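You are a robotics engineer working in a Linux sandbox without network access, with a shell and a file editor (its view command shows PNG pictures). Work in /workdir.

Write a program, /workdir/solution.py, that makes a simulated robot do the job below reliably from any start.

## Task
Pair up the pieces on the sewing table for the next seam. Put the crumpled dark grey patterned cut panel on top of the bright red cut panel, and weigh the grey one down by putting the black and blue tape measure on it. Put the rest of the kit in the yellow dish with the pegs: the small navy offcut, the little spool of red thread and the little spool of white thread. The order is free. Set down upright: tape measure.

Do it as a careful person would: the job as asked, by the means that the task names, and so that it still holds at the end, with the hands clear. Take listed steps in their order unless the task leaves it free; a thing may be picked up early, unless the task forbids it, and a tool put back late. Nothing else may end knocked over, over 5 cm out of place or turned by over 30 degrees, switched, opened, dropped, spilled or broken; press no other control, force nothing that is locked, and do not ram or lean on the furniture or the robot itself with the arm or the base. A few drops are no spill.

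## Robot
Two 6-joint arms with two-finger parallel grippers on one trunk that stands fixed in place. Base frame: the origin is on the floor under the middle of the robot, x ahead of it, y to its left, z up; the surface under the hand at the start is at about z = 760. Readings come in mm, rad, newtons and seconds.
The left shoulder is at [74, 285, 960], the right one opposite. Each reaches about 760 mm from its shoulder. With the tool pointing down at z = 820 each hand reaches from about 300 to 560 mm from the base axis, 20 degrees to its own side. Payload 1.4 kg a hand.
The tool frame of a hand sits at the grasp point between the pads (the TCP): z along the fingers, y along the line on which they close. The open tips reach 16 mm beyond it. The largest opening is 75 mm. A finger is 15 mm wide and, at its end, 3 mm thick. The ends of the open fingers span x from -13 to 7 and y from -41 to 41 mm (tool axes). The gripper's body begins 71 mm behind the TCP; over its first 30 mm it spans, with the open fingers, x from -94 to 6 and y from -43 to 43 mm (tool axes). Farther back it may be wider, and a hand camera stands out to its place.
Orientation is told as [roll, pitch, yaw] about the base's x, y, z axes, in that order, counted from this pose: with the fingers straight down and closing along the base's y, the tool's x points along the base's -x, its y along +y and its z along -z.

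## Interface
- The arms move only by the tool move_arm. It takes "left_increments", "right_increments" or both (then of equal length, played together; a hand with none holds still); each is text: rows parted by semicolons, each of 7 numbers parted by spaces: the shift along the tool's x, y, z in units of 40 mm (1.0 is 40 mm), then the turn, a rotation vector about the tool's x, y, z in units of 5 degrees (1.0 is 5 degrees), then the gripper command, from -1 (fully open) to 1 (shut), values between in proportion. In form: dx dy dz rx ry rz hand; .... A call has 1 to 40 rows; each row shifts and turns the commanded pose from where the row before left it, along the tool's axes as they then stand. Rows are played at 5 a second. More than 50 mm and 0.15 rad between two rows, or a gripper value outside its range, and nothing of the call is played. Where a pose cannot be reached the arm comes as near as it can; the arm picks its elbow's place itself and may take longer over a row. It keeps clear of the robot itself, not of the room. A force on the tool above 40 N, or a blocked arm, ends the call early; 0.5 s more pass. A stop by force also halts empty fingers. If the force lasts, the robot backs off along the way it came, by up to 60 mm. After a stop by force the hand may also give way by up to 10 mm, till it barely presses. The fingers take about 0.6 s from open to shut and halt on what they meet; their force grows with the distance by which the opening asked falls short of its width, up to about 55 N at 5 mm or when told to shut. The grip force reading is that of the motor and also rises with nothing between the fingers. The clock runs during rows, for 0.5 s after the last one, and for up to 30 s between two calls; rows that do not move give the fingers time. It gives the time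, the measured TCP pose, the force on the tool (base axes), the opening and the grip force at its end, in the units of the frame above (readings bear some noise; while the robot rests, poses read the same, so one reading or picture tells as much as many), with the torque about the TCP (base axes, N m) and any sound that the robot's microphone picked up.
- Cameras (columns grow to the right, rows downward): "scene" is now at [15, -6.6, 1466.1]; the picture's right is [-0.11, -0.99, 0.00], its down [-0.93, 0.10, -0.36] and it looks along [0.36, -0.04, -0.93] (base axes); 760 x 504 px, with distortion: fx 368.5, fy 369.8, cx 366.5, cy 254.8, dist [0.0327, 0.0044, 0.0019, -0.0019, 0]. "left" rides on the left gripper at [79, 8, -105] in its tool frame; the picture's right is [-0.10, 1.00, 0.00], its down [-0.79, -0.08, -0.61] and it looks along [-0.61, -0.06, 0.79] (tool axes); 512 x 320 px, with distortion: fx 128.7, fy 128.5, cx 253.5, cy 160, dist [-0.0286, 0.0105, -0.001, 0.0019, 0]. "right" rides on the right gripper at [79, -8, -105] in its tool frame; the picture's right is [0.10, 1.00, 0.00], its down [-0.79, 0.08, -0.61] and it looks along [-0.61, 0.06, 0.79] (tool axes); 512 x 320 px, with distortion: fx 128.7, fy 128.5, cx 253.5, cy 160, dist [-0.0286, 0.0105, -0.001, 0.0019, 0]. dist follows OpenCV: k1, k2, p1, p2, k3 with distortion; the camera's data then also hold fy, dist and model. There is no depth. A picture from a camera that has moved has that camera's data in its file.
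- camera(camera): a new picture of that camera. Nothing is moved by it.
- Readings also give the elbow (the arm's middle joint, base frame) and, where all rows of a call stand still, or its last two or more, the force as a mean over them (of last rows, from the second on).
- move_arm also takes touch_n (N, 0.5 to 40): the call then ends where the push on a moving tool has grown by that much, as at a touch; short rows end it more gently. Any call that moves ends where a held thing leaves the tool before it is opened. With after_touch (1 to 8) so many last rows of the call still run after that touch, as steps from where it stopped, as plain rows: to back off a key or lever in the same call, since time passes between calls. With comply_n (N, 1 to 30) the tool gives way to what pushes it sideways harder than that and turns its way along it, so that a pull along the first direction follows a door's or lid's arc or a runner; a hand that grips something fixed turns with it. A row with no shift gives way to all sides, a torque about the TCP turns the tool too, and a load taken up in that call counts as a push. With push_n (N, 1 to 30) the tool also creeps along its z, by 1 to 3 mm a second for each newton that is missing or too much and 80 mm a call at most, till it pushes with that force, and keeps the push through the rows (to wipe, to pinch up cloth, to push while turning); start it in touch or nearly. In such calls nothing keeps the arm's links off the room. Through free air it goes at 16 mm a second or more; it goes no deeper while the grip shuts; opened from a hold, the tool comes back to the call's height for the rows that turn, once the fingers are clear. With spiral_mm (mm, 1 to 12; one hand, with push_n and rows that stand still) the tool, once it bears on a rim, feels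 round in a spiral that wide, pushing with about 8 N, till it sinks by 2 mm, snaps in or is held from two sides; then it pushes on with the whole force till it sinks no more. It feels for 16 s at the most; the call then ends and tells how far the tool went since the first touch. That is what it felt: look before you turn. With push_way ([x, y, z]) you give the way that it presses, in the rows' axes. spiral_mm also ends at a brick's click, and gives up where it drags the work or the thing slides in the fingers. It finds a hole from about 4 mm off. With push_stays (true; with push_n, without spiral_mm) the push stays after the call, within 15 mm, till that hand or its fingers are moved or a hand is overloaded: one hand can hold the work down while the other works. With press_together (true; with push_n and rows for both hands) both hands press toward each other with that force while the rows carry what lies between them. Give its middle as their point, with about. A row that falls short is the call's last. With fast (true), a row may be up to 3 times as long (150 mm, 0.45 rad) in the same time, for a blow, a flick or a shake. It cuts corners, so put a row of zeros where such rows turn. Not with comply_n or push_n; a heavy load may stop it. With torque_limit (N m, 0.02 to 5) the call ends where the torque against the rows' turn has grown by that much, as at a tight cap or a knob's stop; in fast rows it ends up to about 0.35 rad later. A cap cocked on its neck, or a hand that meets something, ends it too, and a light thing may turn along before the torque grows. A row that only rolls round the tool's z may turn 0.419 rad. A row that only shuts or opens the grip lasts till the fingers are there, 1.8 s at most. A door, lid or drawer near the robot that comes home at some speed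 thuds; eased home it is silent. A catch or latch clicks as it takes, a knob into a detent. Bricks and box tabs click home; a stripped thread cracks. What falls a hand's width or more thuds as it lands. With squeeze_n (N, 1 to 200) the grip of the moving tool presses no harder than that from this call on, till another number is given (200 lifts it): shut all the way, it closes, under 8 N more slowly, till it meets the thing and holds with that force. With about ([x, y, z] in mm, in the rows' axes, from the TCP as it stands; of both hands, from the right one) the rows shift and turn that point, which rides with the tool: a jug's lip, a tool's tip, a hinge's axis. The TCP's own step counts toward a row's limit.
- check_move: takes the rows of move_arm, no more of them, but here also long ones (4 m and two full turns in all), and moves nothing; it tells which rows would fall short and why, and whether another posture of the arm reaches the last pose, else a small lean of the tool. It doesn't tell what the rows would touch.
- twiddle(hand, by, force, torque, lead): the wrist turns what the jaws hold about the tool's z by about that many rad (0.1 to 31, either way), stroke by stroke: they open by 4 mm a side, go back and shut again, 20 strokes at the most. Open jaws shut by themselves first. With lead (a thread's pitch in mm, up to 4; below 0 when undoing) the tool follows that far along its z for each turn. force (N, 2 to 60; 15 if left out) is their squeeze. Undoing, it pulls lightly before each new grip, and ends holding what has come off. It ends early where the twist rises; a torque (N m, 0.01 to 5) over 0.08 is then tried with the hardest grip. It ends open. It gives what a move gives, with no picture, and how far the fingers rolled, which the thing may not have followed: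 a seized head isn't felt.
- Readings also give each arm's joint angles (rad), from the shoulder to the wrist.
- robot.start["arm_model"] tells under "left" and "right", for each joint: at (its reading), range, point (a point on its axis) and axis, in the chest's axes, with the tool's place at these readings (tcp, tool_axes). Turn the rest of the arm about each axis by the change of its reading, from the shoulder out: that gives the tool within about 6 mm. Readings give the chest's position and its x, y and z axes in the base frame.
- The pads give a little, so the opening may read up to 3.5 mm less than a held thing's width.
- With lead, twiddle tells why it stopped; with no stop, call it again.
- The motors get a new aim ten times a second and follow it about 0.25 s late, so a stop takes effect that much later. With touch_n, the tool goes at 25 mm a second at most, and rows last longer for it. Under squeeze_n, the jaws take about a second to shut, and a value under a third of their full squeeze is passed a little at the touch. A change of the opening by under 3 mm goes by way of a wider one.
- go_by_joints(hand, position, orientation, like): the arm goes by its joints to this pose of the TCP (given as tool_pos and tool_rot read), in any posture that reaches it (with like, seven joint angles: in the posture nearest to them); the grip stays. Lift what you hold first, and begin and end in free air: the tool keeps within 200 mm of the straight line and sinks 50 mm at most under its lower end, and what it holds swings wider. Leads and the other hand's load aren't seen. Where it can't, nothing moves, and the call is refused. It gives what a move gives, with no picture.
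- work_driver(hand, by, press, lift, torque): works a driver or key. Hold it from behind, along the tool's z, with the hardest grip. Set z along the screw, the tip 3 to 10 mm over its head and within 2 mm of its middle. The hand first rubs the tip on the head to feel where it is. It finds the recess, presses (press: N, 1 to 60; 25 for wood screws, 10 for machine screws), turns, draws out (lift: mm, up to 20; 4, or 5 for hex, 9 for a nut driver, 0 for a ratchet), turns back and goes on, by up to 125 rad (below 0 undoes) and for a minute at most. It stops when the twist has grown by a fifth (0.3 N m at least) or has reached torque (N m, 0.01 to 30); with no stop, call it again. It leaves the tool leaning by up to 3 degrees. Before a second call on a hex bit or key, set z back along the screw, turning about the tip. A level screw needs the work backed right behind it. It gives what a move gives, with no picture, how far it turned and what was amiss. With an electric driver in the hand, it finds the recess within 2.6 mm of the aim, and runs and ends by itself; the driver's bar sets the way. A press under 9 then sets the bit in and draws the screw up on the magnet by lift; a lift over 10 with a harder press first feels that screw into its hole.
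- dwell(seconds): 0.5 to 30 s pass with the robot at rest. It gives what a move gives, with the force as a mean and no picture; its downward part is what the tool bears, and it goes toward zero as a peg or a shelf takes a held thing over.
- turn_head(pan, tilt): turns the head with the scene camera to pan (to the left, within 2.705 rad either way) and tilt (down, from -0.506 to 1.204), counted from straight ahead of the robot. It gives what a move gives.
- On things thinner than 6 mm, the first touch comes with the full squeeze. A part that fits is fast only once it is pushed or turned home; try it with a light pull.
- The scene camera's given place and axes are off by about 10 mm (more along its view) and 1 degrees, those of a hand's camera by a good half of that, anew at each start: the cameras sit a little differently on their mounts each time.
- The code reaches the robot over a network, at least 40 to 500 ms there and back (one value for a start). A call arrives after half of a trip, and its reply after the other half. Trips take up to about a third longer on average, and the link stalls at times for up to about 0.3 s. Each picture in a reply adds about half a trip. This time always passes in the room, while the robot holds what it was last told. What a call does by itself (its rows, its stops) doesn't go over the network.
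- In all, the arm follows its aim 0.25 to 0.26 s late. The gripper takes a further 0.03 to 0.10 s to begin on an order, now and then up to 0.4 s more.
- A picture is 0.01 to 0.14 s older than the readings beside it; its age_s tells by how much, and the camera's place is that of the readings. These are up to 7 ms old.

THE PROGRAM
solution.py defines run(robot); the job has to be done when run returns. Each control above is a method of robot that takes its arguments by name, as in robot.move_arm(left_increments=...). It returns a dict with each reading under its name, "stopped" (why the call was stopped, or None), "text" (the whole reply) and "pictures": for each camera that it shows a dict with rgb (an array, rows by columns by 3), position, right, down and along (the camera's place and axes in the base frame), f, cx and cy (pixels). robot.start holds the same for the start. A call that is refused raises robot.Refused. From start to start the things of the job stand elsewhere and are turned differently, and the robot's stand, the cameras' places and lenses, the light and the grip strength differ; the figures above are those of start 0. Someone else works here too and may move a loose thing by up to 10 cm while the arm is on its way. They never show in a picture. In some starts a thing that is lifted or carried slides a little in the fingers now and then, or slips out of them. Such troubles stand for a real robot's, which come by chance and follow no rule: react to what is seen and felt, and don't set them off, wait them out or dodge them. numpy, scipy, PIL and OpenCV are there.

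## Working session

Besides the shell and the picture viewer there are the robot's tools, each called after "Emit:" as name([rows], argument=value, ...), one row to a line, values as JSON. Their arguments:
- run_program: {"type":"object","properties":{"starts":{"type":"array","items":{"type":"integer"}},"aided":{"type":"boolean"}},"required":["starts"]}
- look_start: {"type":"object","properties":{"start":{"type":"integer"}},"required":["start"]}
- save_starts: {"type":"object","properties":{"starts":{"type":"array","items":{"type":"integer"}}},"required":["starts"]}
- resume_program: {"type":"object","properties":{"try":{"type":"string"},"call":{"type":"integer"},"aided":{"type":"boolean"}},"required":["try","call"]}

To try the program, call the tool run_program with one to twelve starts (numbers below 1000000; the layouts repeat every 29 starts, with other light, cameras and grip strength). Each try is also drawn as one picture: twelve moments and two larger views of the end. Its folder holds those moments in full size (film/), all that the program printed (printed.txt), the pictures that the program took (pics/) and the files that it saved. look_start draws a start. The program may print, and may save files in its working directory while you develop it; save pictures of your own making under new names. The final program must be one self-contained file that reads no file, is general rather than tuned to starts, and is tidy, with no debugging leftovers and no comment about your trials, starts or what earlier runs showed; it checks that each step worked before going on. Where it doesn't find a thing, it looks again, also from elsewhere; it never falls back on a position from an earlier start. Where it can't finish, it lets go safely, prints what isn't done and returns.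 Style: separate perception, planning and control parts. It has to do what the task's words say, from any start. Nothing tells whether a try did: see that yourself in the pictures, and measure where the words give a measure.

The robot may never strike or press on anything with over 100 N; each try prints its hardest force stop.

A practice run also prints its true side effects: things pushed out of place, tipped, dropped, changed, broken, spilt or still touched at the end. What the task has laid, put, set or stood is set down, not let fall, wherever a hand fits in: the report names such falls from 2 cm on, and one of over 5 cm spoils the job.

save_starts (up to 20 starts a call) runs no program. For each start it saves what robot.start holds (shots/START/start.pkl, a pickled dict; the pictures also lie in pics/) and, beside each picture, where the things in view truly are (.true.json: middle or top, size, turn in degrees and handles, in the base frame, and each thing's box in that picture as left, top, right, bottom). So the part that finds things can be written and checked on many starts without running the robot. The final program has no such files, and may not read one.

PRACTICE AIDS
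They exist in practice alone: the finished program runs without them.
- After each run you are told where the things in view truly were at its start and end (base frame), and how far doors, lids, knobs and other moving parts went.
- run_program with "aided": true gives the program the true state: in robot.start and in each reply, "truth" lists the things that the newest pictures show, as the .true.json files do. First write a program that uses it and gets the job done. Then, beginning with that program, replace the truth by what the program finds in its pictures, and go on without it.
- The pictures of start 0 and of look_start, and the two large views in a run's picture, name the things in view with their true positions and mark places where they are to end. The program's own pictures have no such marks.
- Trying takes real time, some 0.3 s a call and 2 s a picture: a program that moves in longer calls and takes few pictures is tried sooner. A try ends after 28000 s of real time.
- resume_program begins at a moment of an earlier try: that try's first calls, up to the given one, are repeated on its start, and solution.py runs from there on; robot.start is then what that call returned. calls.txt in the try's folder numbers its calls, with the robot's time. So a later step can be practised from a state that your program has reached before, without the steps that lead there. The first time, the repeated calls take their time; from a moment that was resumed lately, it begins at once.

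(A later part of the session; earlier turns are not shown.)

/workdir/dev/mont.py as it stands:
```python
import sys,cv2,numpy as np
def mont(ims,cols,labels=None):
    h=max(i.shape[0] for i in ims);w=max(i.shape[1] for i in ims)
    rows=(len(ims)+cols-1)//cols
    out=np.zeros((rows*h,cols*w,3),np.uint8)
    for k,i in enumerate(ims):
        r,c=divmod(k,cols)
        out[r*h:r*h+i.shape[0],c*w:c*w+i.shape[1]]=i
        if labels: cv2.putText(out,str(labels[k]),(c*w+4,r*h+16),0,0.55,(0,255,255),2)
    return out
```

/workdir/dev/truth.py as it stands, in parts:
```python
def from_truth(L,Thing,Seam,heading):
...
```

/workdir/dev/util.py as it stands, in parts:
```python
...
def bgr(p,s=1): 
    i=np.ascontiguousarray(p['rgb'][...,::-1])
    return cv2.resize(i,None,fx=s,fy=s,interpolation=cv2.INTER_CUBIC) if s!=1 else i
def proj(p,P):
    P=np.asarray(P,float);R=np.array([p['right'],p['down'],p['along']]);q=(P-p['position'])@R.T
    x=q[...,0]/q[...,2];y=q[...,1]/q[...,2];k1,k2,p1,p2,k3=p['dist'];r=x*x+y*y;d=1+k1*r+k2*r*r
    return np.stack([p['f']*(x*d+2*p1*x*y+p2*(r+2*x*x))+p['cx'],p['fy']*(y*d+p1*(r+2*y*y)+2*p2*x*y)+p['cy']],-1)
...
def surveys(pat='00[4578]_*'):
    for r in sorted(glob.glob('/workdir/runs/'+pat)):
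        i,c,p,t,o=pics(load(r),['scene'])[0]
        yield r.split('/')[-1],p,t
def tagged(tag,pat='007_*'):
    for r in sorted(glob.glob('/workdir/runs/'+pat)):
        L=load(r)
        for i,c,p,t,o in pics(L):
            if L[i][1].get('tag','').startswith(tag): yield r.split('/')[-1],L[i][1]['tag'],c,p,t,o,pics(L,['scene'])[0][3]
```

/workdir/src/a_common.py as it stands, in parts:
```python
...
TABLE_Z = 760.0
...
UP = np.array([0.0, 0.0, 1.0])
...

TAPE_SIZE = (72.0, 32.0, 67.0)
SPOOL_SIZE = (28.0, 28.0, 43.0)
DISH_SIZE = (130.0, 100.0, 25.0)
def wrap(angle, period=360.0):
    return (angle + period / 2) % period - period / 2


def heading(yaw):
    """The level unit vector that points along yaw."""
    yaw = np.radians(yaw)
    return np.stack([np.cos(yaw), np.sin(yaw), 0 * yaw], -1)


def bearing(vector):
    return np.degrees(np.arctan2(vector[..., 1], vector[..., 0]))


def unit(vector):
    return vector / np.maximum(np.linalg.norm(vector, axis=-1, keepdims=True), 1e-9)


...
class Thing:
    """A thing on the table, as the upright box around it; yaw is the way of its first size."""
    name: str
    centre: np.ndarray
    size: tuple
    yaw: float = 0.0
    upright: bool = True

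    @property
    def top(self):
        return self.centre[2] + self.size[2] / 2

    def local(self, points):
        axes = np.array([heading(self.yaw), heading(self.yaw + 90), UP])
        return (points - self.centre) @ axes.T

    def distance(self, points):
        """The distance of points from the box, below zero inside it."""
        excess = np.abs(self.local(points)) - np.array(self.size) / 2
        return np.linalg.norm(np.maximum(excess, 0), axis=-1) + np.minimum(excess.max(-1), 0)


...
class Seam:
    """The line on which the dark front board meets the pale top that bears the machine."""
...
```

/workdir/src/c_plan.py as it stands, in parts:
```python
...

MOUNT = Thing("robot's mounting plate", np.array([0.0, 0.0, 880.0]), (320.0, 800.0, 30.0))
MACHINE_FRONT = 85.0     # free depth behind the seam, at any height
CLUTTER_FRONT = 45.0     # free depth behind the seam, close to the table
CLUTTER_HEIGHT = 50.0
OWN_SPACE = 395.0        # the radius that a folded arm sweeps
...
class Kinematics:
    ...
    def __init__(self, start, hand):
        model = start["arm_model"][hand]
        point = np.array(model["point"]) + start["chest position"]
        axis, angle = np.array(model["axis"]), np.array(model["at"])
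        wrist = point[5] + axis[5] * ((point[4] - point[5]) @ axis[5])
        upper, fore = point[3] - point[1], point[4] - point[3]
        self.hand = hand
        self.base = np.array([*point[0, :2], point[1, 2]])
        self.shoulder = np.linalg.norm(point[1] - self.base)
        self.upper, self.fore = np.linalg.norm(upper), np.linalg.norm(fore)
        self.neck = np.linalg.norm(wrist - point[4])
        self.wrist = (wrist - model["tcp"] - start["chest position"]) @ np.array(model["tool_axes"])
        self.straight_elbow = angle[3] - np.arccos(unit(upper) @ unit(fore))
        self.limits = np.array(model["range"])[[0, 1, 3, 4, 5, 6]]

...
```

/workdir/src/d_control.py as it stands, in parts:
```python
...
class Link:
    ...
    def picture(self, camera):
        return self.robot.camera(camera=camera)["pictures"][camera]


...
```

View /workdir/view/a.png

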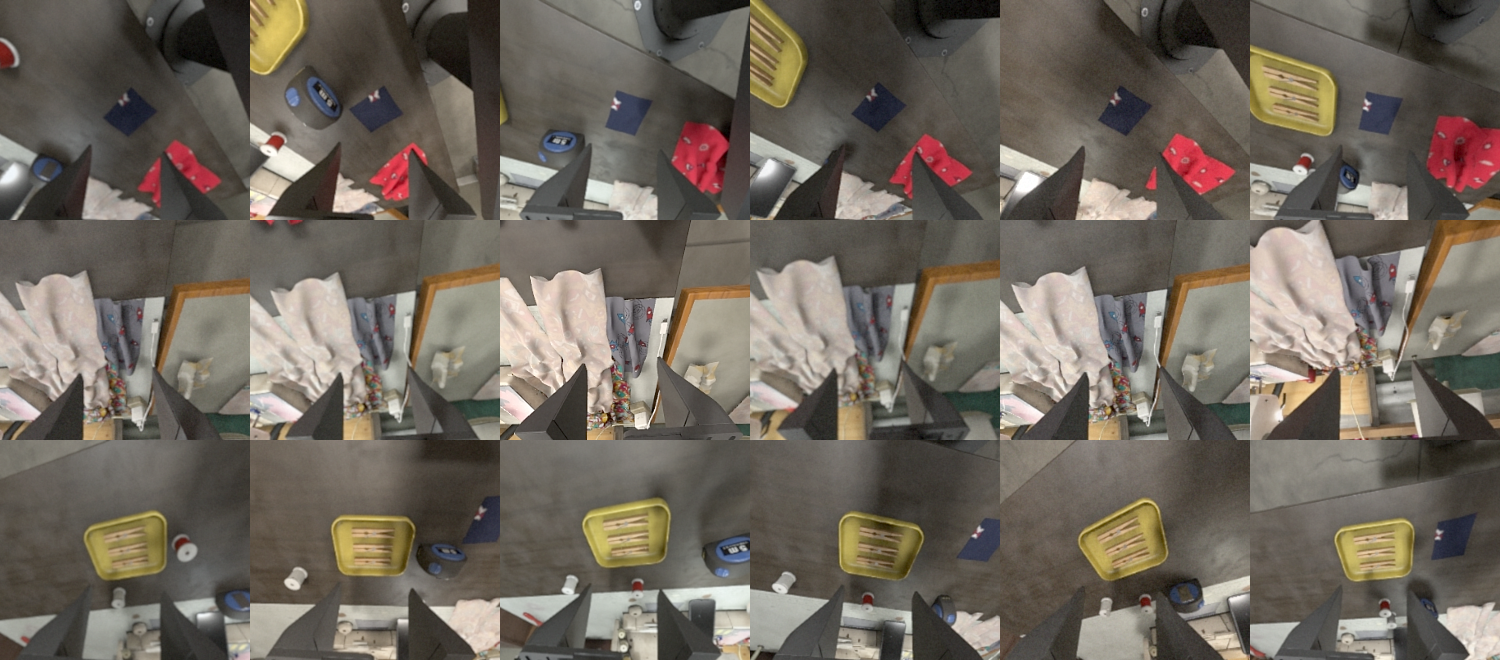

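```bash
cd /workdir && cat > src/b_perceive.py <<'E'


# ======================================================================================
# Perception
# ======================================================================================


def ramp(value, low, high):
    return np.clip((value - low) / (high - low), 0, 1)


def blur(image, sigma):
    return cv2.GaussianBlur(image.astype(np.float32), (0, 0), sigma)


class Picture:
    """One camera picture, as maps of how much each pixel has of the colours that matter."""

    def __init__(self, data, correction=0.0):
        self.data = data
        self.position = np.array(data["position"]) + correction
        self.axes = np.array([data["right"], data["down"], data["along"]])
        red, green, blue = np.log(blur(data["rgb"], 0.6) + 8).transpose(2, 0, 1)
        light, warm, cool = (red + green + blue) / 3, red - green, blue - green
        plain = (np.abs(warm) < 0.25) & (np.abs(cool) < 0.25)
        pale = plain & (light >= np.percentile(light[plain], 80))
        cool = cool - np.clip(np.median(cool[pale]) + 0.07, -0.04, 0.04)
        self.maps = {
            "light": light,
            "red": ramp(warm, 0.45, 0.8) * ramp(cool, -0.35, -0.2),
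            "yellow": ramp(cool, -0.3, -0.6) * ramp(warm, 0.42, 0.3),
            "blue": ramp(cool - warm, -0.05, 0.55) * ramp(cool, -0.05, 0.1),
            "navy": ramp(cool, 0.1, 0.26) * ramp(warm, 0.2, 0.08) * ramp(warm, -0.3, -0.18),
            "grey": ramp(cool, -0.03, 0.05) * ramp(warm, 0.45, 0.25) * ramp(light, 5.3, 5.1),
            "white": ramp(np.hypot(warm - 0.02, cool + 0.04), 0.22, 0.11) * ramp(light, 3.6, 4.1),
        }

    def pixels(self, points):
        data = self.data
        x, y, z = np.moveaxis((points - self.position) @ self.axes.T, -1, 0)
        x, y = x / np.maximum(z, 1), y / np.maximum(z, 1)
        k1, k2, p1, p2, k3 = data["dist"]
        r2 = np.minimum(x * x + y * y, 9)
        radial = 1 + r2 * (k1 + r2 * (k2 + r2 * k3))
        column = data["f"] * (x * radial + 2 * p1 * x * y + p2 * (r2 + 2 * x * x)) + data["cx"]
        row = data["fy"] * (y * radial + p1 * (r2 + 2 * y * y) + 2 * p2 * x * y) + data["cy"]
        return np.stack([np.where(z > 1, row, -1), column])

    def sample(self, points, *colours):
        """The named maps at the places where points appear; zero outside the picture."""
        pixels = self.pixels(points)
        values = [ndimage.map_coordinates(self.maps[colour], pixels, order=1) for colour in colours]
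        return values if len(values) > 1 else values[0]


@dataclass
class Area:
    """A round part of the table to search, cut down to some depths behind the seam."""
    centre: np.ndarray
    radius: float
    seam: Seam = None
    depths: tuple = (-BOARD_DEPTH, 60.0)

    def grid(self, height, step):
        """A square of points at a height over the table, and which of them belong to the area."""
        steps = np.arange(-self.radius, self.radius + step, step)
        x, y = np.meshgrid(steps, steps, indexing="ij")
        points = np.stack([x + self.centre[0], y + self.centre[1], 0 * x + TABLE_Z + height], -1)
        inside = np.hypot(x, y) <= self.radius
        if self.seam:
            depth = self.seam.depth(points)
            inside &= (depth > self.depths[0]) & (depth < self.depths[1])
        return points, inside


def behind_mount(picture, points):
    """Whether the robot's mounting plate hides the points from the camera."""
    if picture.position[2] < MOUNT.top:
        return np.zeros(points.shape[:-1], bool)
    share = (MOUNT.top - points[..., 2:]) / (picture.position[2] - points[..., 2:])
    return MOUNT.distance(points + share * (picture.position - points)) < 12


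def find_seam(picture):
    """The longest straight border with dark in front of it and pale behind it."""
    def contrast(yaw, offsets):
        along = np.arange(-800, 800, 8)[:, None] * heading(yaw + 90)
        points = offsets[:, None, None] * heading(yaw) + along + TABLE_Z * UP
        score = 1.0
        for gap in (5, 14):
            front = picture.sample(points - gap * heading(yaw), "light")
            back, white = picture.sample(points + gap * heading(yaw), "light", "white")
            score = score * ramp(back - front, 0.1, 0.9) * white * (front > 0)
        return 8 * score.sum(-1)

    yaw, offset = 0.0, 550.0
    for yaws, offsets in ((np.arange(-70, 70, 1.0), np.arange(-300, 300, 4.0)),
                          (np.arange(-1, 1, 0.1), np.arange(-10, 10, 0.5))):
        scores = np.array([contrast(yaw + change, offset + offsets) for change in yaws])
        i, j = np.unravel_index(scores.argmax(), scores.shape)
        yaw, offset = yaw + yaws[i], offset + offsets[j]
    return Seam(heading(yaw), offset) if scores.max() > 200 else None


# ---- Cloth: patches of one colour, seen from straight above ----

CELL = 2.0


def disc(diameter):
    cells = 2 * int(diameter / CELL / 2) + 1
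    return cv2.getStructuringElement(cv2.MORPH_ELLIPSE, (cells, cells))


def patches(picture, area, colour, height, narrowest):
    """The points of each patch of a colour, with its print filled in; the largest comes first."""
    points, inside = area.grid(height, CELL)
    mask = (blur(picture.sample(points, colour), 1.2) > 0.5) & inside & ~behind_mount(picture, points)
    mask = cv2.morphologyEx(mask.astype(np.uint8), cv2.MORPH_CLOSE, disc(10))
    holes, _ = ndimage.label(mask == 0)
    mask[np.bincount(holes.ravel())[holes] * CELL**2 < 800] = 1
    labels, count = ndimage.label(cv2.morphologyEx(mask, cv2.MORPH_OPEN, disc(narrowest)))
    return sorted((points[labels == label + 1] for label in range(count)), key=len, reverse=True)


def cloth(name, points, height):
    _, sides, yaw = cv2.minAreaRect(points[:, :2].astype(np.float32))
    centre = np.array([*points.mean(0)[:2], TABLE_Z + height / 2])
    return Thing(name, centre, (max(sides), min(sides), height), yaw + 90 * (sides[1] > sides[0]),
                 cover=points)


def sized(found, least, most=np.inf):
    return [points for points in found if least < len(points) * CELL**2 < most]


def find_red_panel(picture, area):
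    parts = sized(patches(picture, area, "red", 8, 14), 900)
    if not sized(parts, 2500):
        return None
    near = [part for part in parts if np.linalg.norm(part.mean(0) - parts[0].mean(0)) < 170]
    return cloth(RED, np.concatenate(near), 34)


def find_grey_panel(picture, area):
    for points in sized(patches(picture, area, "grey", 8, 26), 1800, 25000):
        if picture.sample(points, "navy").mean() < 0.4:
            return cloth(GREY, points, 26)
    return None


def find_offcut(picture, area):
    found = sized(patches(picture, area, "navy", 3, 18), 700, 8000)
    return cloth(OFFCUT, found[0], 6) if found else None


# ---- Rigid things: a model of their looks, tried at many places ----


def best_fit(score, places, step, turn=0.0):
    """The best [x, y, yaw] and its score: the most promising places, refined on ever finer grids."""
    if not len(places):
        return None, -np.inf
    scores = np.concatenate([score(part) for part in np.array_split(places, len(places) // 2000 + 1)])
    moves = np.array(list(itertools.product((-step, 0, step), (-step, 0, step), {-turn, 0, turn})))
    fits = []
    for _ in range(6):
        place = places[scores.argmax()]
        close = np.linalg.norm((places - place)[:, :2], axis=1) < 3 * step
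        scores[close & (np.abs(wrap((places - place)[:, 2])) <= 2 * turn)] = -np.inf
        for scale in (0.6, 0.6, 0.4, 0.25, 0.15, 0.1):
            values = score(place + scale * moves)
            place = place + scale * moves[values.argmax()]
        fits.append((place, values.max()))
    return max(fits, key=lambda fit: fit[1])


def places_near(picture, area, colour, height, reach, step, yaws=(0,)):
    """Places [x, y, yaw] in the area that have some of a colour within reach."""
    points, inside = area.grid(height, CELL)
    near = ndimage.distance_transform_edt(picture.sample(points, colour) < 0.7) * CELL <= reach
    every = np.s_[::int(step / CELL), ::int(step / CELL)]
    spots = points[every][(near & inside)[every]]
    spots = spots[~behind_mount(picture, spots), :2]
    return np.column_stack([np.repeat(spots, len(yaws), 0), np.tile(yaws, len(spots))])


def frames(places, height):
    """The centres, and the axes as rows, of things at places."""
    centres = np.column_stack([places[:, :2], np.full(len(places), TABLE_Z + height)])
    ahead = heading(places[:, 2])
    return centres[:, None], np.stack([ahead, np.cross(UP, ahead), 0 * ahead + UP], 1)


def ring(radius, height, angles):
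    return radius * heading(np.asarray(angles, float)) + height * UP


def find_dish(picture, area):
    """Fits the dish's rim, which has yellow inside it and none outside."""
    length, width, height = DISH_SIZE

    def rim(margin):
        steps = np.linspace(-0.36, 0.36, 8)
        half = [(length * s, width / 2 + margin, 0) for s in steps]
        half += [(length / 2 + margin, width * s, 0) for s in steps]
        return np.concatenate([half, np.negative(half)])

    def score(places):
        centres, axes = frames(places, height)
        return sum(sign * picture.sample(centres + rim(-sign * gap) @ axes, "yellow").mean(-1)
                   for gap in (2, 7) for sign in (1, -1)) / 2

    places = places_near(picture, area, "yellow", height, 30, 10, range(0, 180, 15))
    place, quality = best_fit(score, places, 10, 15)
    if quality < 0.45:
        return None
    return Thing(DISH, np.array([*place[:2], TABLE_Z + height / 2]), DISH_SIZE, place[2], quality=quality)


def spool_score(picture, thread, centres, axes):
    """How much it looks as if a spool with that thread lay along each axis through each centre."""
    view = unit(picture.position - centres)
    facing = (axes * view).sum(-1, keepdims=True)
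    axes = np.where(facing < 0, -axes, axes)
    side = unit(np.cross(axes, view))
    frame = np.stack([np.cross(side, axes), side, axes], 1)

    def seen(points, *colours):
        return picture.sample(centres[:, None] + points @ frame, *colours)

    def outline(radius):
        flanks = [ring(radius - 1, level, (-90, 90)) for level in (-15, -7, 1, 9)]
        return np.concatenate([ring(radius, end, range(80, 281, 25)),
                               ring(radius, -end, range(-80, 81, 20)), *flanks])

    end = SPOOL_SIZE[2] / 2
    inner, outer = seen(outline(11.5), "light", "red"), seen(outline(17), "light", "red")
    step = inner[0] - outer[0]
    edge = np.tanh(np.maximum(step, -0.6 * step) / 0.45 + 2 * np.maximum(inner[1] - outer[1], 0))
    cap_light, cap = seen(ring(9, end, range(0, 360, 45)), "light", "white")
    hole = np.tanh((cap_light.min(-1) - seen(ring(0, end, [0]), "light")[:, 0]) / 0.15)
    wound = seen(np.concatenate([ring(12.5, level, (-45, 0, 45)) for level in (-12, -2, 8)]), thread)
    shown = ramp(np.abs(facing[:, 0]), 0.15, 0.4)
    return (edge.mean(-1) + 0.15 * hole * shown) * (1 - shown * (1 - cap.mean(-1))) * wound.mean(-1)


def find_spool(picture, area, name, floor=0.0):
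    """Finds a spool that stands or lies on something floor above the table."""
    thread = THREADS[name]
    diameter, _, length = SPOOL_SIZE
    found = []
    for upright, size in ((True, SPOOL_SIZE), (False, (length, diameter, diameter))):
        height = floor + size[2] / 2

        def score(places):
            centres, axes = frames(places, height)
            return spool_score(picture, thread, centres[:, 0], axes[:, 2 if upright else 0])

        yaws, turn = ((0,), 0) if upright else (range(0, 180, 30), 30)
        place, quality = best_fit(score, places_near(picture, area, thread, height, 8, 4, yaws), 4, turn)
        if quality > 0.3:
            found.append(Thing(name, np.array([*place[:2], TABLE_Z + height]), size, place[2], upright,
                               quality - 0.05 * (not upright)))
    return max(found, key=lambda spool: spool.quality, default=None)


def tape_skin():
    """Points on the tape measure, their normals scaled by area, and how blue each of them is."""
    skin = []
    for side in (-1, 1):
        for x, z in itertools.product(np.arange(-30, 31, 5), repeat=2):
            radius = np.hypot(x, z)
            covered = (abs(x) < 11 and z > -21) if side > 0 else (abs(x) < 19 and abs(z) < 12)
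            if radius < 23:
                skin.append([x, 16 * side, z, 0, 25 * side, 0, not covered])
            elif radius > 29 and (radius < 34 or z < 0):
                skin.append([x, 14 * side, z, 0, 25 * side, 0, 0])
        for x, z, _ in heading(np.arange(0, 360, 15)):
            skin.append([25 * x, 15.2 * side, 25 * z, 16 * x, 18 * side, 16 * z, 1])
    for angle, y in itertools.product(np.arange(0, 181, 7.5), np.arange(-10, 11, 4)):
        x, z, _ = heading(angle)
        button = np.hypot((angle - 57) / 16, y / 7.5) < 1
        radius = 35.5 if button else 33.5
        skin.append([radius * x, y, radius * z, 18 * x, 0, 18 * z, button])
    for side, y, z in itertools.product((-1, 1), (-8, 0, 8), (-8, -16, -24)):
        skin.append([33.5 * side, y, z, 64 * side, 0, 0, 0])
    skin = np.array(skin, float)
    return skin[:, :3], skin[:, 3:6], skin[:, 6]


def find_tape(picture, area, floor=0.0):
    """Fits the blue side plates and the blue button on the tape measure's black case."""
    points, normals, is_blue = tape_skin()
    length, thickness, tall = TAPE_SIZE
    found = []
    for roll in (0, 90, -90):
        size = TAPE_SIZE if roll == 0 else (length, tall, thickness)
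        height = floor + size[2] / 2
        tipped = Rotation.from_euler("x", roll, degrees=True).as_matrix().T

        def score(places):
            centres, axes = frames(places, height)
            skin = centres + points @ tipped @ axes
            shown = np.maximum((normals @ tipped @ axes * unit(picture.position - skin)).sum(-1), 0)
            blue, light = picture.sample(skin, "blue", "light")
            wrong = np.maximum(blue, 0.5 * ramp(light, 4.6, 5.0))
            missed = (shown * np.where(is_blue, 1 - blue, wrong)).sum(-1)
            met = (shown * is_blue * blue).sum(-1)
            return met / (met + missed + 30)

        places = places_near(picture, area, "blue", height + 10, 26, 6, range(0, 360, 20))
        place, quality = best_fit(score, places, 6, 20)
        if quality > 0.2:
            found.append(Thing(TAPE, np.array([*place[:2], TABLE_Z + height]), size, place[2], roll == 0,
                               quality))
    return max(found, key=lambda tape: tape.quality, default=None)
E
python - <<'E'
import re
s=open('/workdir/src/a_common.py').read()
s=s.replace('''TAPE_SIZE = (72''','''GREY, RED, OFFCUT, TAPE, DISH = "grey panel", "red panel", "navy offcut", "tape measure", "dish"
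THREADS = {"red spool": "red", "white spool": "white"}
BOARD_DEPTH = 320.0
TAPE_SIZE = (72''')
s=s.replace('''    upright: bool = True
''','''    upright: bool = True
    quality: float = 1.0
    cover: np.ndarray = None
''')
s+='''

MOUNT = Thing("robot's mounting plate", np.array([0.0, 0.0, 880.0]), (320.0, 800.0, 30.0))
'''
open('/workdir/src/a_common.py','w').write(s)
s=open('/workdir/src/c_plan.py').read()
s=s.replace('''MOUNT = Thing("robot's mounting plate", np.array([0.0, 0.0, 880.0]), (320.0, 800.0, 30.0))\n''','')
open('/workdir/src/c_plan.py','w').write(s)
E
cat > dev/S.py <<'E'
import glob as _g
for _f in sorted(_g.glob('/workdir/src/[a-e]_*.py')): exec(compile(open(_f).read(),_f,'exec'))
E
cat > dev/t_scene.py <<'E'
from dev.util import *
import dev.S as S,time
from dev.layouts import from_truth
def d(a,b,per=360):
    if a is None: return 'NONE'.ljust(22)
    e=a.centre-b.centre
    return ('%3.0f %3.0f y%4.0f q%.2f%s'%(e[0],e[1],S.wrap(a.yaw-b.yaw,per),a.quality,'' if a.upright else 'L')).ljust(21)
if __name__=='__main__':
  for n,p,t in surveys():
    T,seam=from_truth(t,S.Thing,S.Seam,S.heading);tt=[time.time()]
    P=S.Picture(p);sm=S.find_seam(P);tt.append(time.time())
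    A=S.Area(np.array([400,0,0.]),750,sm)
    red=S.find_red_panel(P,A);off=S.find_offcut(P,A);grey=S.find_grey_panel(P,S.Area(red.centre,400,sm,(-320,200)));tt.append(time.time())
    dish=S.find_dish(P,A);tt.append(time.time());tape=S.find_tape(P,A);tt.append(time.time());rs=S.find_spool(P,A,'red spool');tt.append(time.time());ws=S.find_spool(P,A,'white spool');tt.append(time.time())
    print(n[9:].ljust(2),'seam %.1f %.0f'%(S.bearing(sm.normal),sm.offset-seam.offset),'|',*[(x.centre-T[k].centre)[:2].round() if x else None for x,k in((red,'red'),(off,'offcut'),(grey,'grey'))],'D',d(dish,T['dish'],180),'T',d(tape,T['tape']),'R',d(rs,T['red spool']),'W',d(ws,T['white spool']))
  print(np.diff(tt))
E
python -m dev.t_scene
```

```text
0  seam -0.6 7 | [  6. -18.] [ 6. -9.] [-5. -6.] D  -4   0 y   1 q0.49   T   5 -10 y   3 q0.57   R   5 -12 y   0 q0.83   W   4 -11 y   0 q1.14  
1  seam -0.9 12 | [10.  5.] [11. 16.] [ 2. 19.] D   6  17 y  -2 q0.64   T   5  13 y  -1 q0.58   R   7  16 y   0 q0.74   W   7  16 y   0 q0.76  
13 seam 0.4 8 | [ 7. -1.] [13. 10.] [-7. 13.] D  18  13 y   3 q0.47   T   6  12 y   2 q0.49   R  13  12 y   0 q0.61   W  12  16 y   0 q1.06  
2  seam -0.6 -9 | [-11.  -7.] [-10.   2.] [-21.   4.] D -21   8 y   0 q0.50   T -15  -0 y  -3 q0.56   R -12  -2 y   0 q0.69   W -13  -2 y   0 q1.14  
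21 seam 45.7 9 | [ 53. -10.] [ 6. 12.] [-8.  3.] D  -4  12 y   0 q0.48   T   6   9 y  -1 q0.54   R   9  13 y   0 q0.75   W   9  14 y   0 q1.09  
5  seam 0.9 -2 | [-6. -3.] [-0.  5.] [-19.  13.] D NONE                   T -186  -2 y  49 q0.35L R   4   3 y   0 q0.67   W   7   0 y   0 q1.10  
8  seam -0.5 -11 | [-10.  -6.] [-9.  4.] [-24.   6.] D NONE                   T -15   3 y  -3 q0.49   R -13   5 y   0 q0.63   W -13   8 y   0 q1.05  
9  seam -0.0 -16 | [-16.  -1.] [-12.   7.] [-30.  14.] D -22  14 y   1 q0.48   T -17  10 y   1 q0.58   R -12   8 y   0 q0.73   W -15   9 y   0 q0.73  
3  seam 0.4 4 | [-1. -2.] [3. 1.] [-9. 17.] D NONE                   T  -6   0 y-100 q0.53L  R   6  -2 y   0 q0.59   W   8  -1 y   0 q0.75  
4  seam -0.6 7 | [  9. -13.] [11.  1.] [-6. -4.] D  10   8 y   0 q0.51   T   7   7 y  -1 q0.56   R   6   7 y   0 q0.79   W   6  11 y   0 q1.13  
6  seam -1.3 -0 | [ 0. 12.] [-2. 18.] [-8. 27.] D -15  26 y   2 q0.49   T -10  14 y  -3 q0.44   R  -9  14 y   0 q0.88   W  -9  14 y   0 q1.12  
[2.5 0.5 0.2 4.  0.5 2. ]
```

```bash
cd /workdir && rm view/a.png; python -c "
from dev.util import *
import dev.S as S
from dev.layouts import from_truth
ims=[]
for r,tag,c,p,t,o,t0 in list(tagged('dish 90'))[:2]+[(0,0,0,p,t,0,t) for n,p,t in list(surveys())[4:6]]:
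    T,seam=from_truth(t0,S.Thing,S.Seam,S.heading);c=T['dish'].centre
    P=S.Picture(p);im=top(p,785,(c[0]+70,c[0]-70),(c[1]+85,c[1]-85),.5);cv2.rectangle(im,(40,40),(300,240),(0,255,0))
    q=dict(p);q['rgb']=np.uint8(255*P.maps['yellow'])[...,None].repeat(3,2)
    ims.append(np.vstack([im,top(q,785,(c[0]+70,c[0]-70),(c[1]+85,c[1]-85),.5)]))
cv2.imwrite('view/a.png',mont(ims,4))
"
```

```text
(no output)
```

View /workdir/view/a.png

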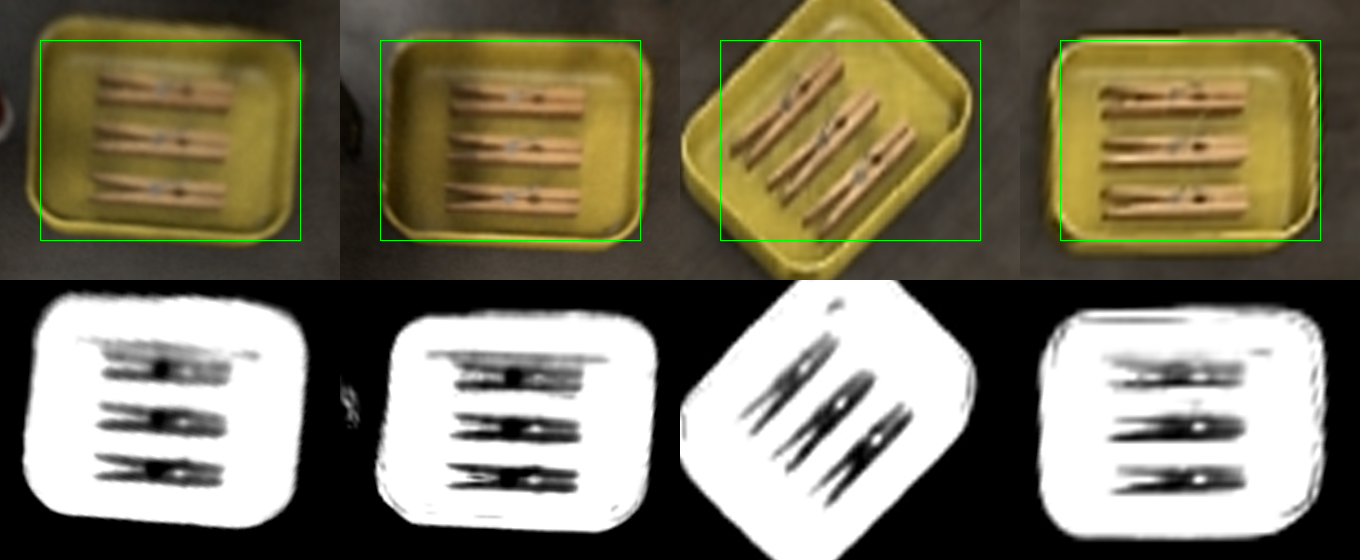

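```bash
cd /workdir && rm view/a.png; python -c "
from dev.util import *
import dev.S as S
from dev.layouts import from_truth
C=[]
for r,tag,c,p,t,o,t0 in tagged(''):
    if c=='scene': continue
    T,seam=from_truth(t0,S.Thing,S.Seam,S.heading);tp=T['tape'];l=tp.local(np.array(p['position']));u=proj(p,tp.centre)
    dist=np.linalg.norm(l)
    if 30<u[0]<480 and 20<u[1]<170 and (tp.centre-p['position'])@p['along']>50: C.append((l[1]/dist**3,r,tag,p,tp))
C.sort(key=lambda x:x[0]);ims=[];lab=[]
for s,r,tag,p,tp in C[:4]+C[-4:]:
    f=S.find_tape(S.Picture(p),S.Area(tp.centre,30))
    if f is None or not f.upright: print(r,tag,f);f=tp
    X,Z=np.meshgrid(np.arange(-50,50,1/3),np.arange(50,-50,-1/3))
    P=f.centre+X[...,None]*S.heading(f.yaw)+Z[...,None]*S.UP+np.sign(s)*16*S.heading(f.yaw+90)
    u=proj(p,P).astype(np.float32);im=cv2.remap(bgr(p),u[...,0],u[...,1],cv2.INTER_CUBIC);im=np.uint8(255*(im/255)**.6)
    im[::30,::3]=(0,255,0);im[::3,::30]=(0,255,0);im[150,:]=im[:,150]=(0,0,255)
    ims.append(im);lab.append('%s %.2f %d'%(r[9:],f.quality,S.wrap(f.yaw-tp.yaw)))
cv2.imwrite('view/a.png',mont(ims,4,lab))
"
```

```text
Traceback (most recent call last):
  File "<string>", line 6, in <module>
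    for r,tag,c,p,t,o,t0 in tagged(''):
                            ~~~~~~^^^^
  File "/workdir/dev/util.py", line 57, in tagged
    if L[i][1].get('tag','').startswith(tag): yield r.split('/')[-1],L[i][1]['tag'],c,p,t,o,pics(L,['scene'])[0][3]
                                                                     ~~~~~~~^^^^^^^
KeyError: 'tag'
```

View /workdir/view/a.png

```text
The path /workdir/view/a.png does not exist. Please provide a valid path.
```

```bash
cd /workdir && sed -i "s/L\[i\]\[1\]\['tag'\],c,p/L[i][1].get('tag',''),c,p/" dev/util.py; cat > dev/t_side.py <<'E'
from dev.util import *
import dev.S as S
from dev.layouts import from_truth
C=[]
for r,tag,c,p,t,o,t0 in tagged(''):
    if c=='scene': continue
    T,seam=from_truth(t0,S.Thing,S.Seam,S.heading);tp=T['tape'];l=tp.local(np.array(p['position']));u=proj(p,tp.centre)
    dist=np.linalg.norm(l)
    if 30<u[0]<480 and 20<u[1]<150 and (tp.centre-p['position'])@p['along']>50: C.append((l[1]/dist**3,r,tag,p,tp))
C.sort(key=lambda x:x[0]);ims=[];lab=[]
for s,r,tag,p,tp in C[:4]+C[-4:]:
    f=S.find_tape(S.Picture(p),S.Area(tp.centre,30))
    if f is None or not f.upright: print(r,tag,f);f=tp
    X,Z=np.meshgrid(np.arange(-50,50,1/3),np.arange(50,-50,-1/3))
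    P=f.centre+X[...,None]*S.heading(f.yaw)+Z[...,None]*S.UP+np.sign(s)*16*S.heading(f.yaw+90)
    u=proj(p,P).astype(np.float32);im=cv2.remap(bgr(p),u[...,0],u[...,1],cv2.INTER_CUBIC);im=np.uint8(255*(im/255)**.6)
    im[::30,::3]=(0,255,0);im[::3,::30]=(0,255,0);im[150,:]=im[:,150]=(0,0,255)
    ims.append(im);lab.append('%s %.2f %d'%(r[9:],f.quality,S.wrap(f.yaw-tp.yaw)))
cv2.imwrite('view/a.png',mont(ims,4,lab))
E
python -m dev.t_side
```

```text
(no output)
```

View /workdir/view/a.png

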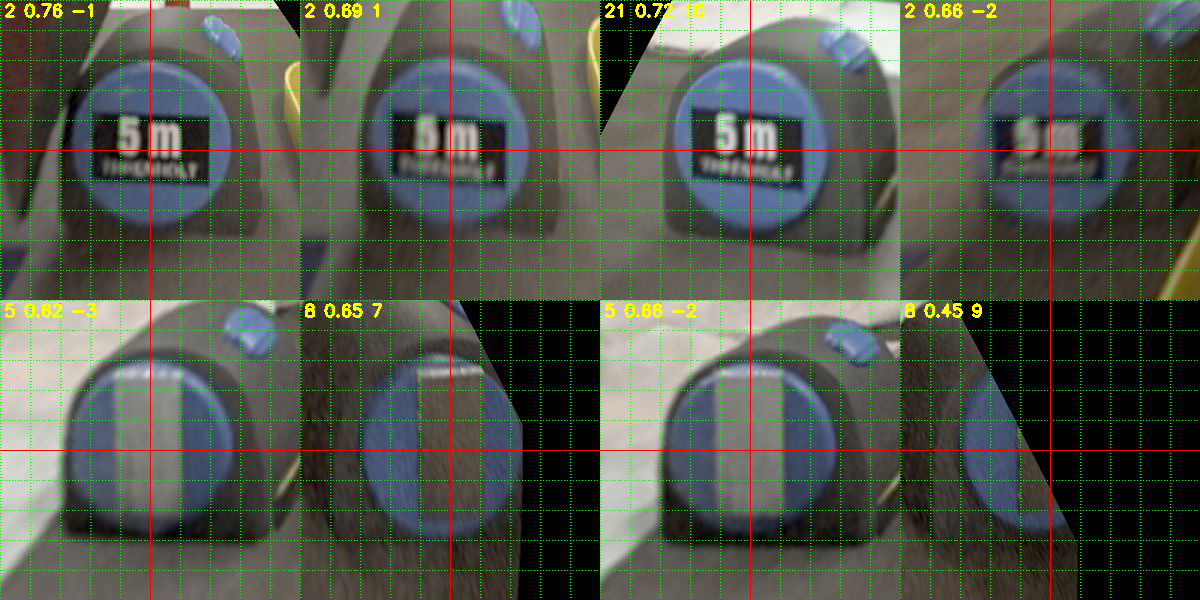

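```bash
cd /workdir && cat > dev/t_fit.py <<'E'
from dev.util import *
import dev.S as S,itertools
from dev.S import heading,unit,ramp,frames
from dev.layouts import from_truth
from scipy import optimize
D=[]
for r,tag,c,p,t,o,t0 in list(tagged(''))+[(n,'s','x',p,t,0,t) for n,p,t in surveys('00[458]_*')]:
    T,seam=from_truth(t0,S.Thing,S.Seam,S.heading);tp=T['tape'];l=tp.local(np.array(p['position']));u=proj(p,tp.centre)
    if c in('scene','x') or tag in('tape 90','tape 45') or (90<u[0]<430 and 40<u[1]<120 and np.linalg.norm(l)<260 and 'tape' not in tag and tag!='shut'): D.append((r[9:]+' '+c[0]+' '+tag,S.Picture(p),tp))
print(len(D))
def skin(q):
    R,ba,br,bl,bw,hy,rimn,h=q;s=[]
    for side in (-1,1):
        for x,z in itertools.product(np.arange(-22,23,4),repeat=2):
            cov=(abs(x)<11 and z>-21) if side>0 else (abs(x)<19 and abs(z)<12)
            if np.hypot(x,z)<24: s.append([x,hy*side,z,0,16*side,0,not cov])
        for x,z,_ in heading(np.arange(0,360,15)):
            s.append([25.5*x,(hy-.8)*side,25.5*z,rimn*x,16*side,rimn*z,1]);s.append([29.5*x,(hy-2)*side,29.5*z,0,30*side,0,0])
    for a,y in itertools.product(np.arange(-40,221,5),np.arange(-10,11,2.5)):
        x,z,_=heading(a);b=ramp(np.hypot((a-ba)/bl,y/bw),1.2,.8);r=R+(br-R)*b
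        s.append([r*x,y,r*z,7*x,0,7*z,b])
    s=np.array(s,float);return s[:,:3],s[:,3:6],s[:,6],h
def score(P,sk,places):
    pts,nr,isb,h=sk;c,ax=frames(places,h);sp=c+pts@ax
    sh=np.maximum((nr@ax*unit(P.position-sp)).sum(-1),0);blue,light=P.sample(sp,'blue','light')
    wrong=np.maximum(blue,.5*ramp(light,4.6,5.))
    met=(sh*isb*blue).sum(-1);return met/(met+(sh*(isb*(1-blue)+(1-isb)*wrong)).sum(-1)+30)
mv=np.array(list(itertools.product((-1,0,1),(-1,0,1),(-3,0,3))))
def refine(P,sk,pl,scales):
    for s in scales: v=score(P,sk,pl+s*mv);pl=pl+s*mv[v.argmax()]
    return pl,v.max()
q=np.array([31,57,34,16,7.5,16,16,31.5]);sk=skin(q);PL=[]
for n,P,tp in D:
    G=np.array([[tp.centre[0]+x,tp.centre[1]+y,tp.yaw] for x in range(-27,28,3) for y in range(-27,28,3)])
    PL.append(refine(P,sk,G[score(P,sk,G).argmax()],(2,1,1,.5))[0])
for it in range(4):
    for k,st in ((0,1),(1,2),(2,.7),(3,1.5),(4,.6),(5,.6)):
        res=[]
        for dq in (-st,0,st):
            q2=q.copy();q2[k]+=dq;sk=skin(q2);o=[refine(P,sk,pl,(.6,.3)) for (n,P,tp),pl in zip(D,PL)]
            res.append((np.mean([x[1] for x in o]),q2,[x[0] for x in o],[x[1] for x in o]))
        sc,q,PL,Q=max(res,key=lambda x:x[0])
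    print(round(sc,3),q)
for (n,P,tp),pl,s in zip(D,PL,Q):
    if 'tape' in n or ' r ' not in n: print(n,tp.local(np.array([*pl[:2],0]))[:2],round(S.wrap(pl[2]-tp.yaw)),round(s,2),end='; ')
E
python -m dev.t_fit
```

```text
28
0.489 [32.  55.  34.7 17.5  8.1 16.6 16.  31.5]
0.51 [33.  53.  35.4 19.   8.7 17.2 16.  31.5]
0.527 [34.  51.  34.7 19.   9.3 17.8 16.  31.5]
0.537 [34.  51.  34.  19.   9.9 18.4 16.  31.5]
13 s  [  9.8 -12.4] 3 0.52; 13 r tape 90 [ -4.2 -13.6] 3 0.53; 13 r tape 45 [-13.8  -7.3] -9 0.53; 2 s  [  2.1 -12. ] -2 0.54; 2 r tape 90 [-0.6 -4.9] 2 0.45; 2 r tape 45 [ -2.6 -11.6] 15 0.38; 21 s  [ 2.1 14. ] -2 0.52; 21 r tape 90 [5.8 8.4] 2 0.47; 21 r tape 45 [3.6 7.6] 4 0.44; 5 s  [-0.5 -4.6] -6 0.37; 5 r tape 90 [ 1.2 -5.8] -1 0.51; 5 r tape 45 [-2.5 -4.6] -2 0.54; 8 s  [ 3.3 11. ] -2 0.53; 8 r tape 90 [4.  7.5] 5 0.57; 8 r tape 45 [-2.8  7. ] 3 0.52; 9 s  [  3.  -15.1] 0 0.56; 9 r tape 90 [-12.8  -0.6] 3 0.57; 9 r tape 45 [-12.9  -1.5] 2 0.6; 0 x s [ -1.3 -14.5] 4 0.6; 1 x s [-11.   10.9] -2 0.55; 3 x s [  2.7 -10.7] 9 0.54; 4 x s [-10.  -1.] -1 0.56; 6 x s [13.1  3.3] 1 0.51; 
```

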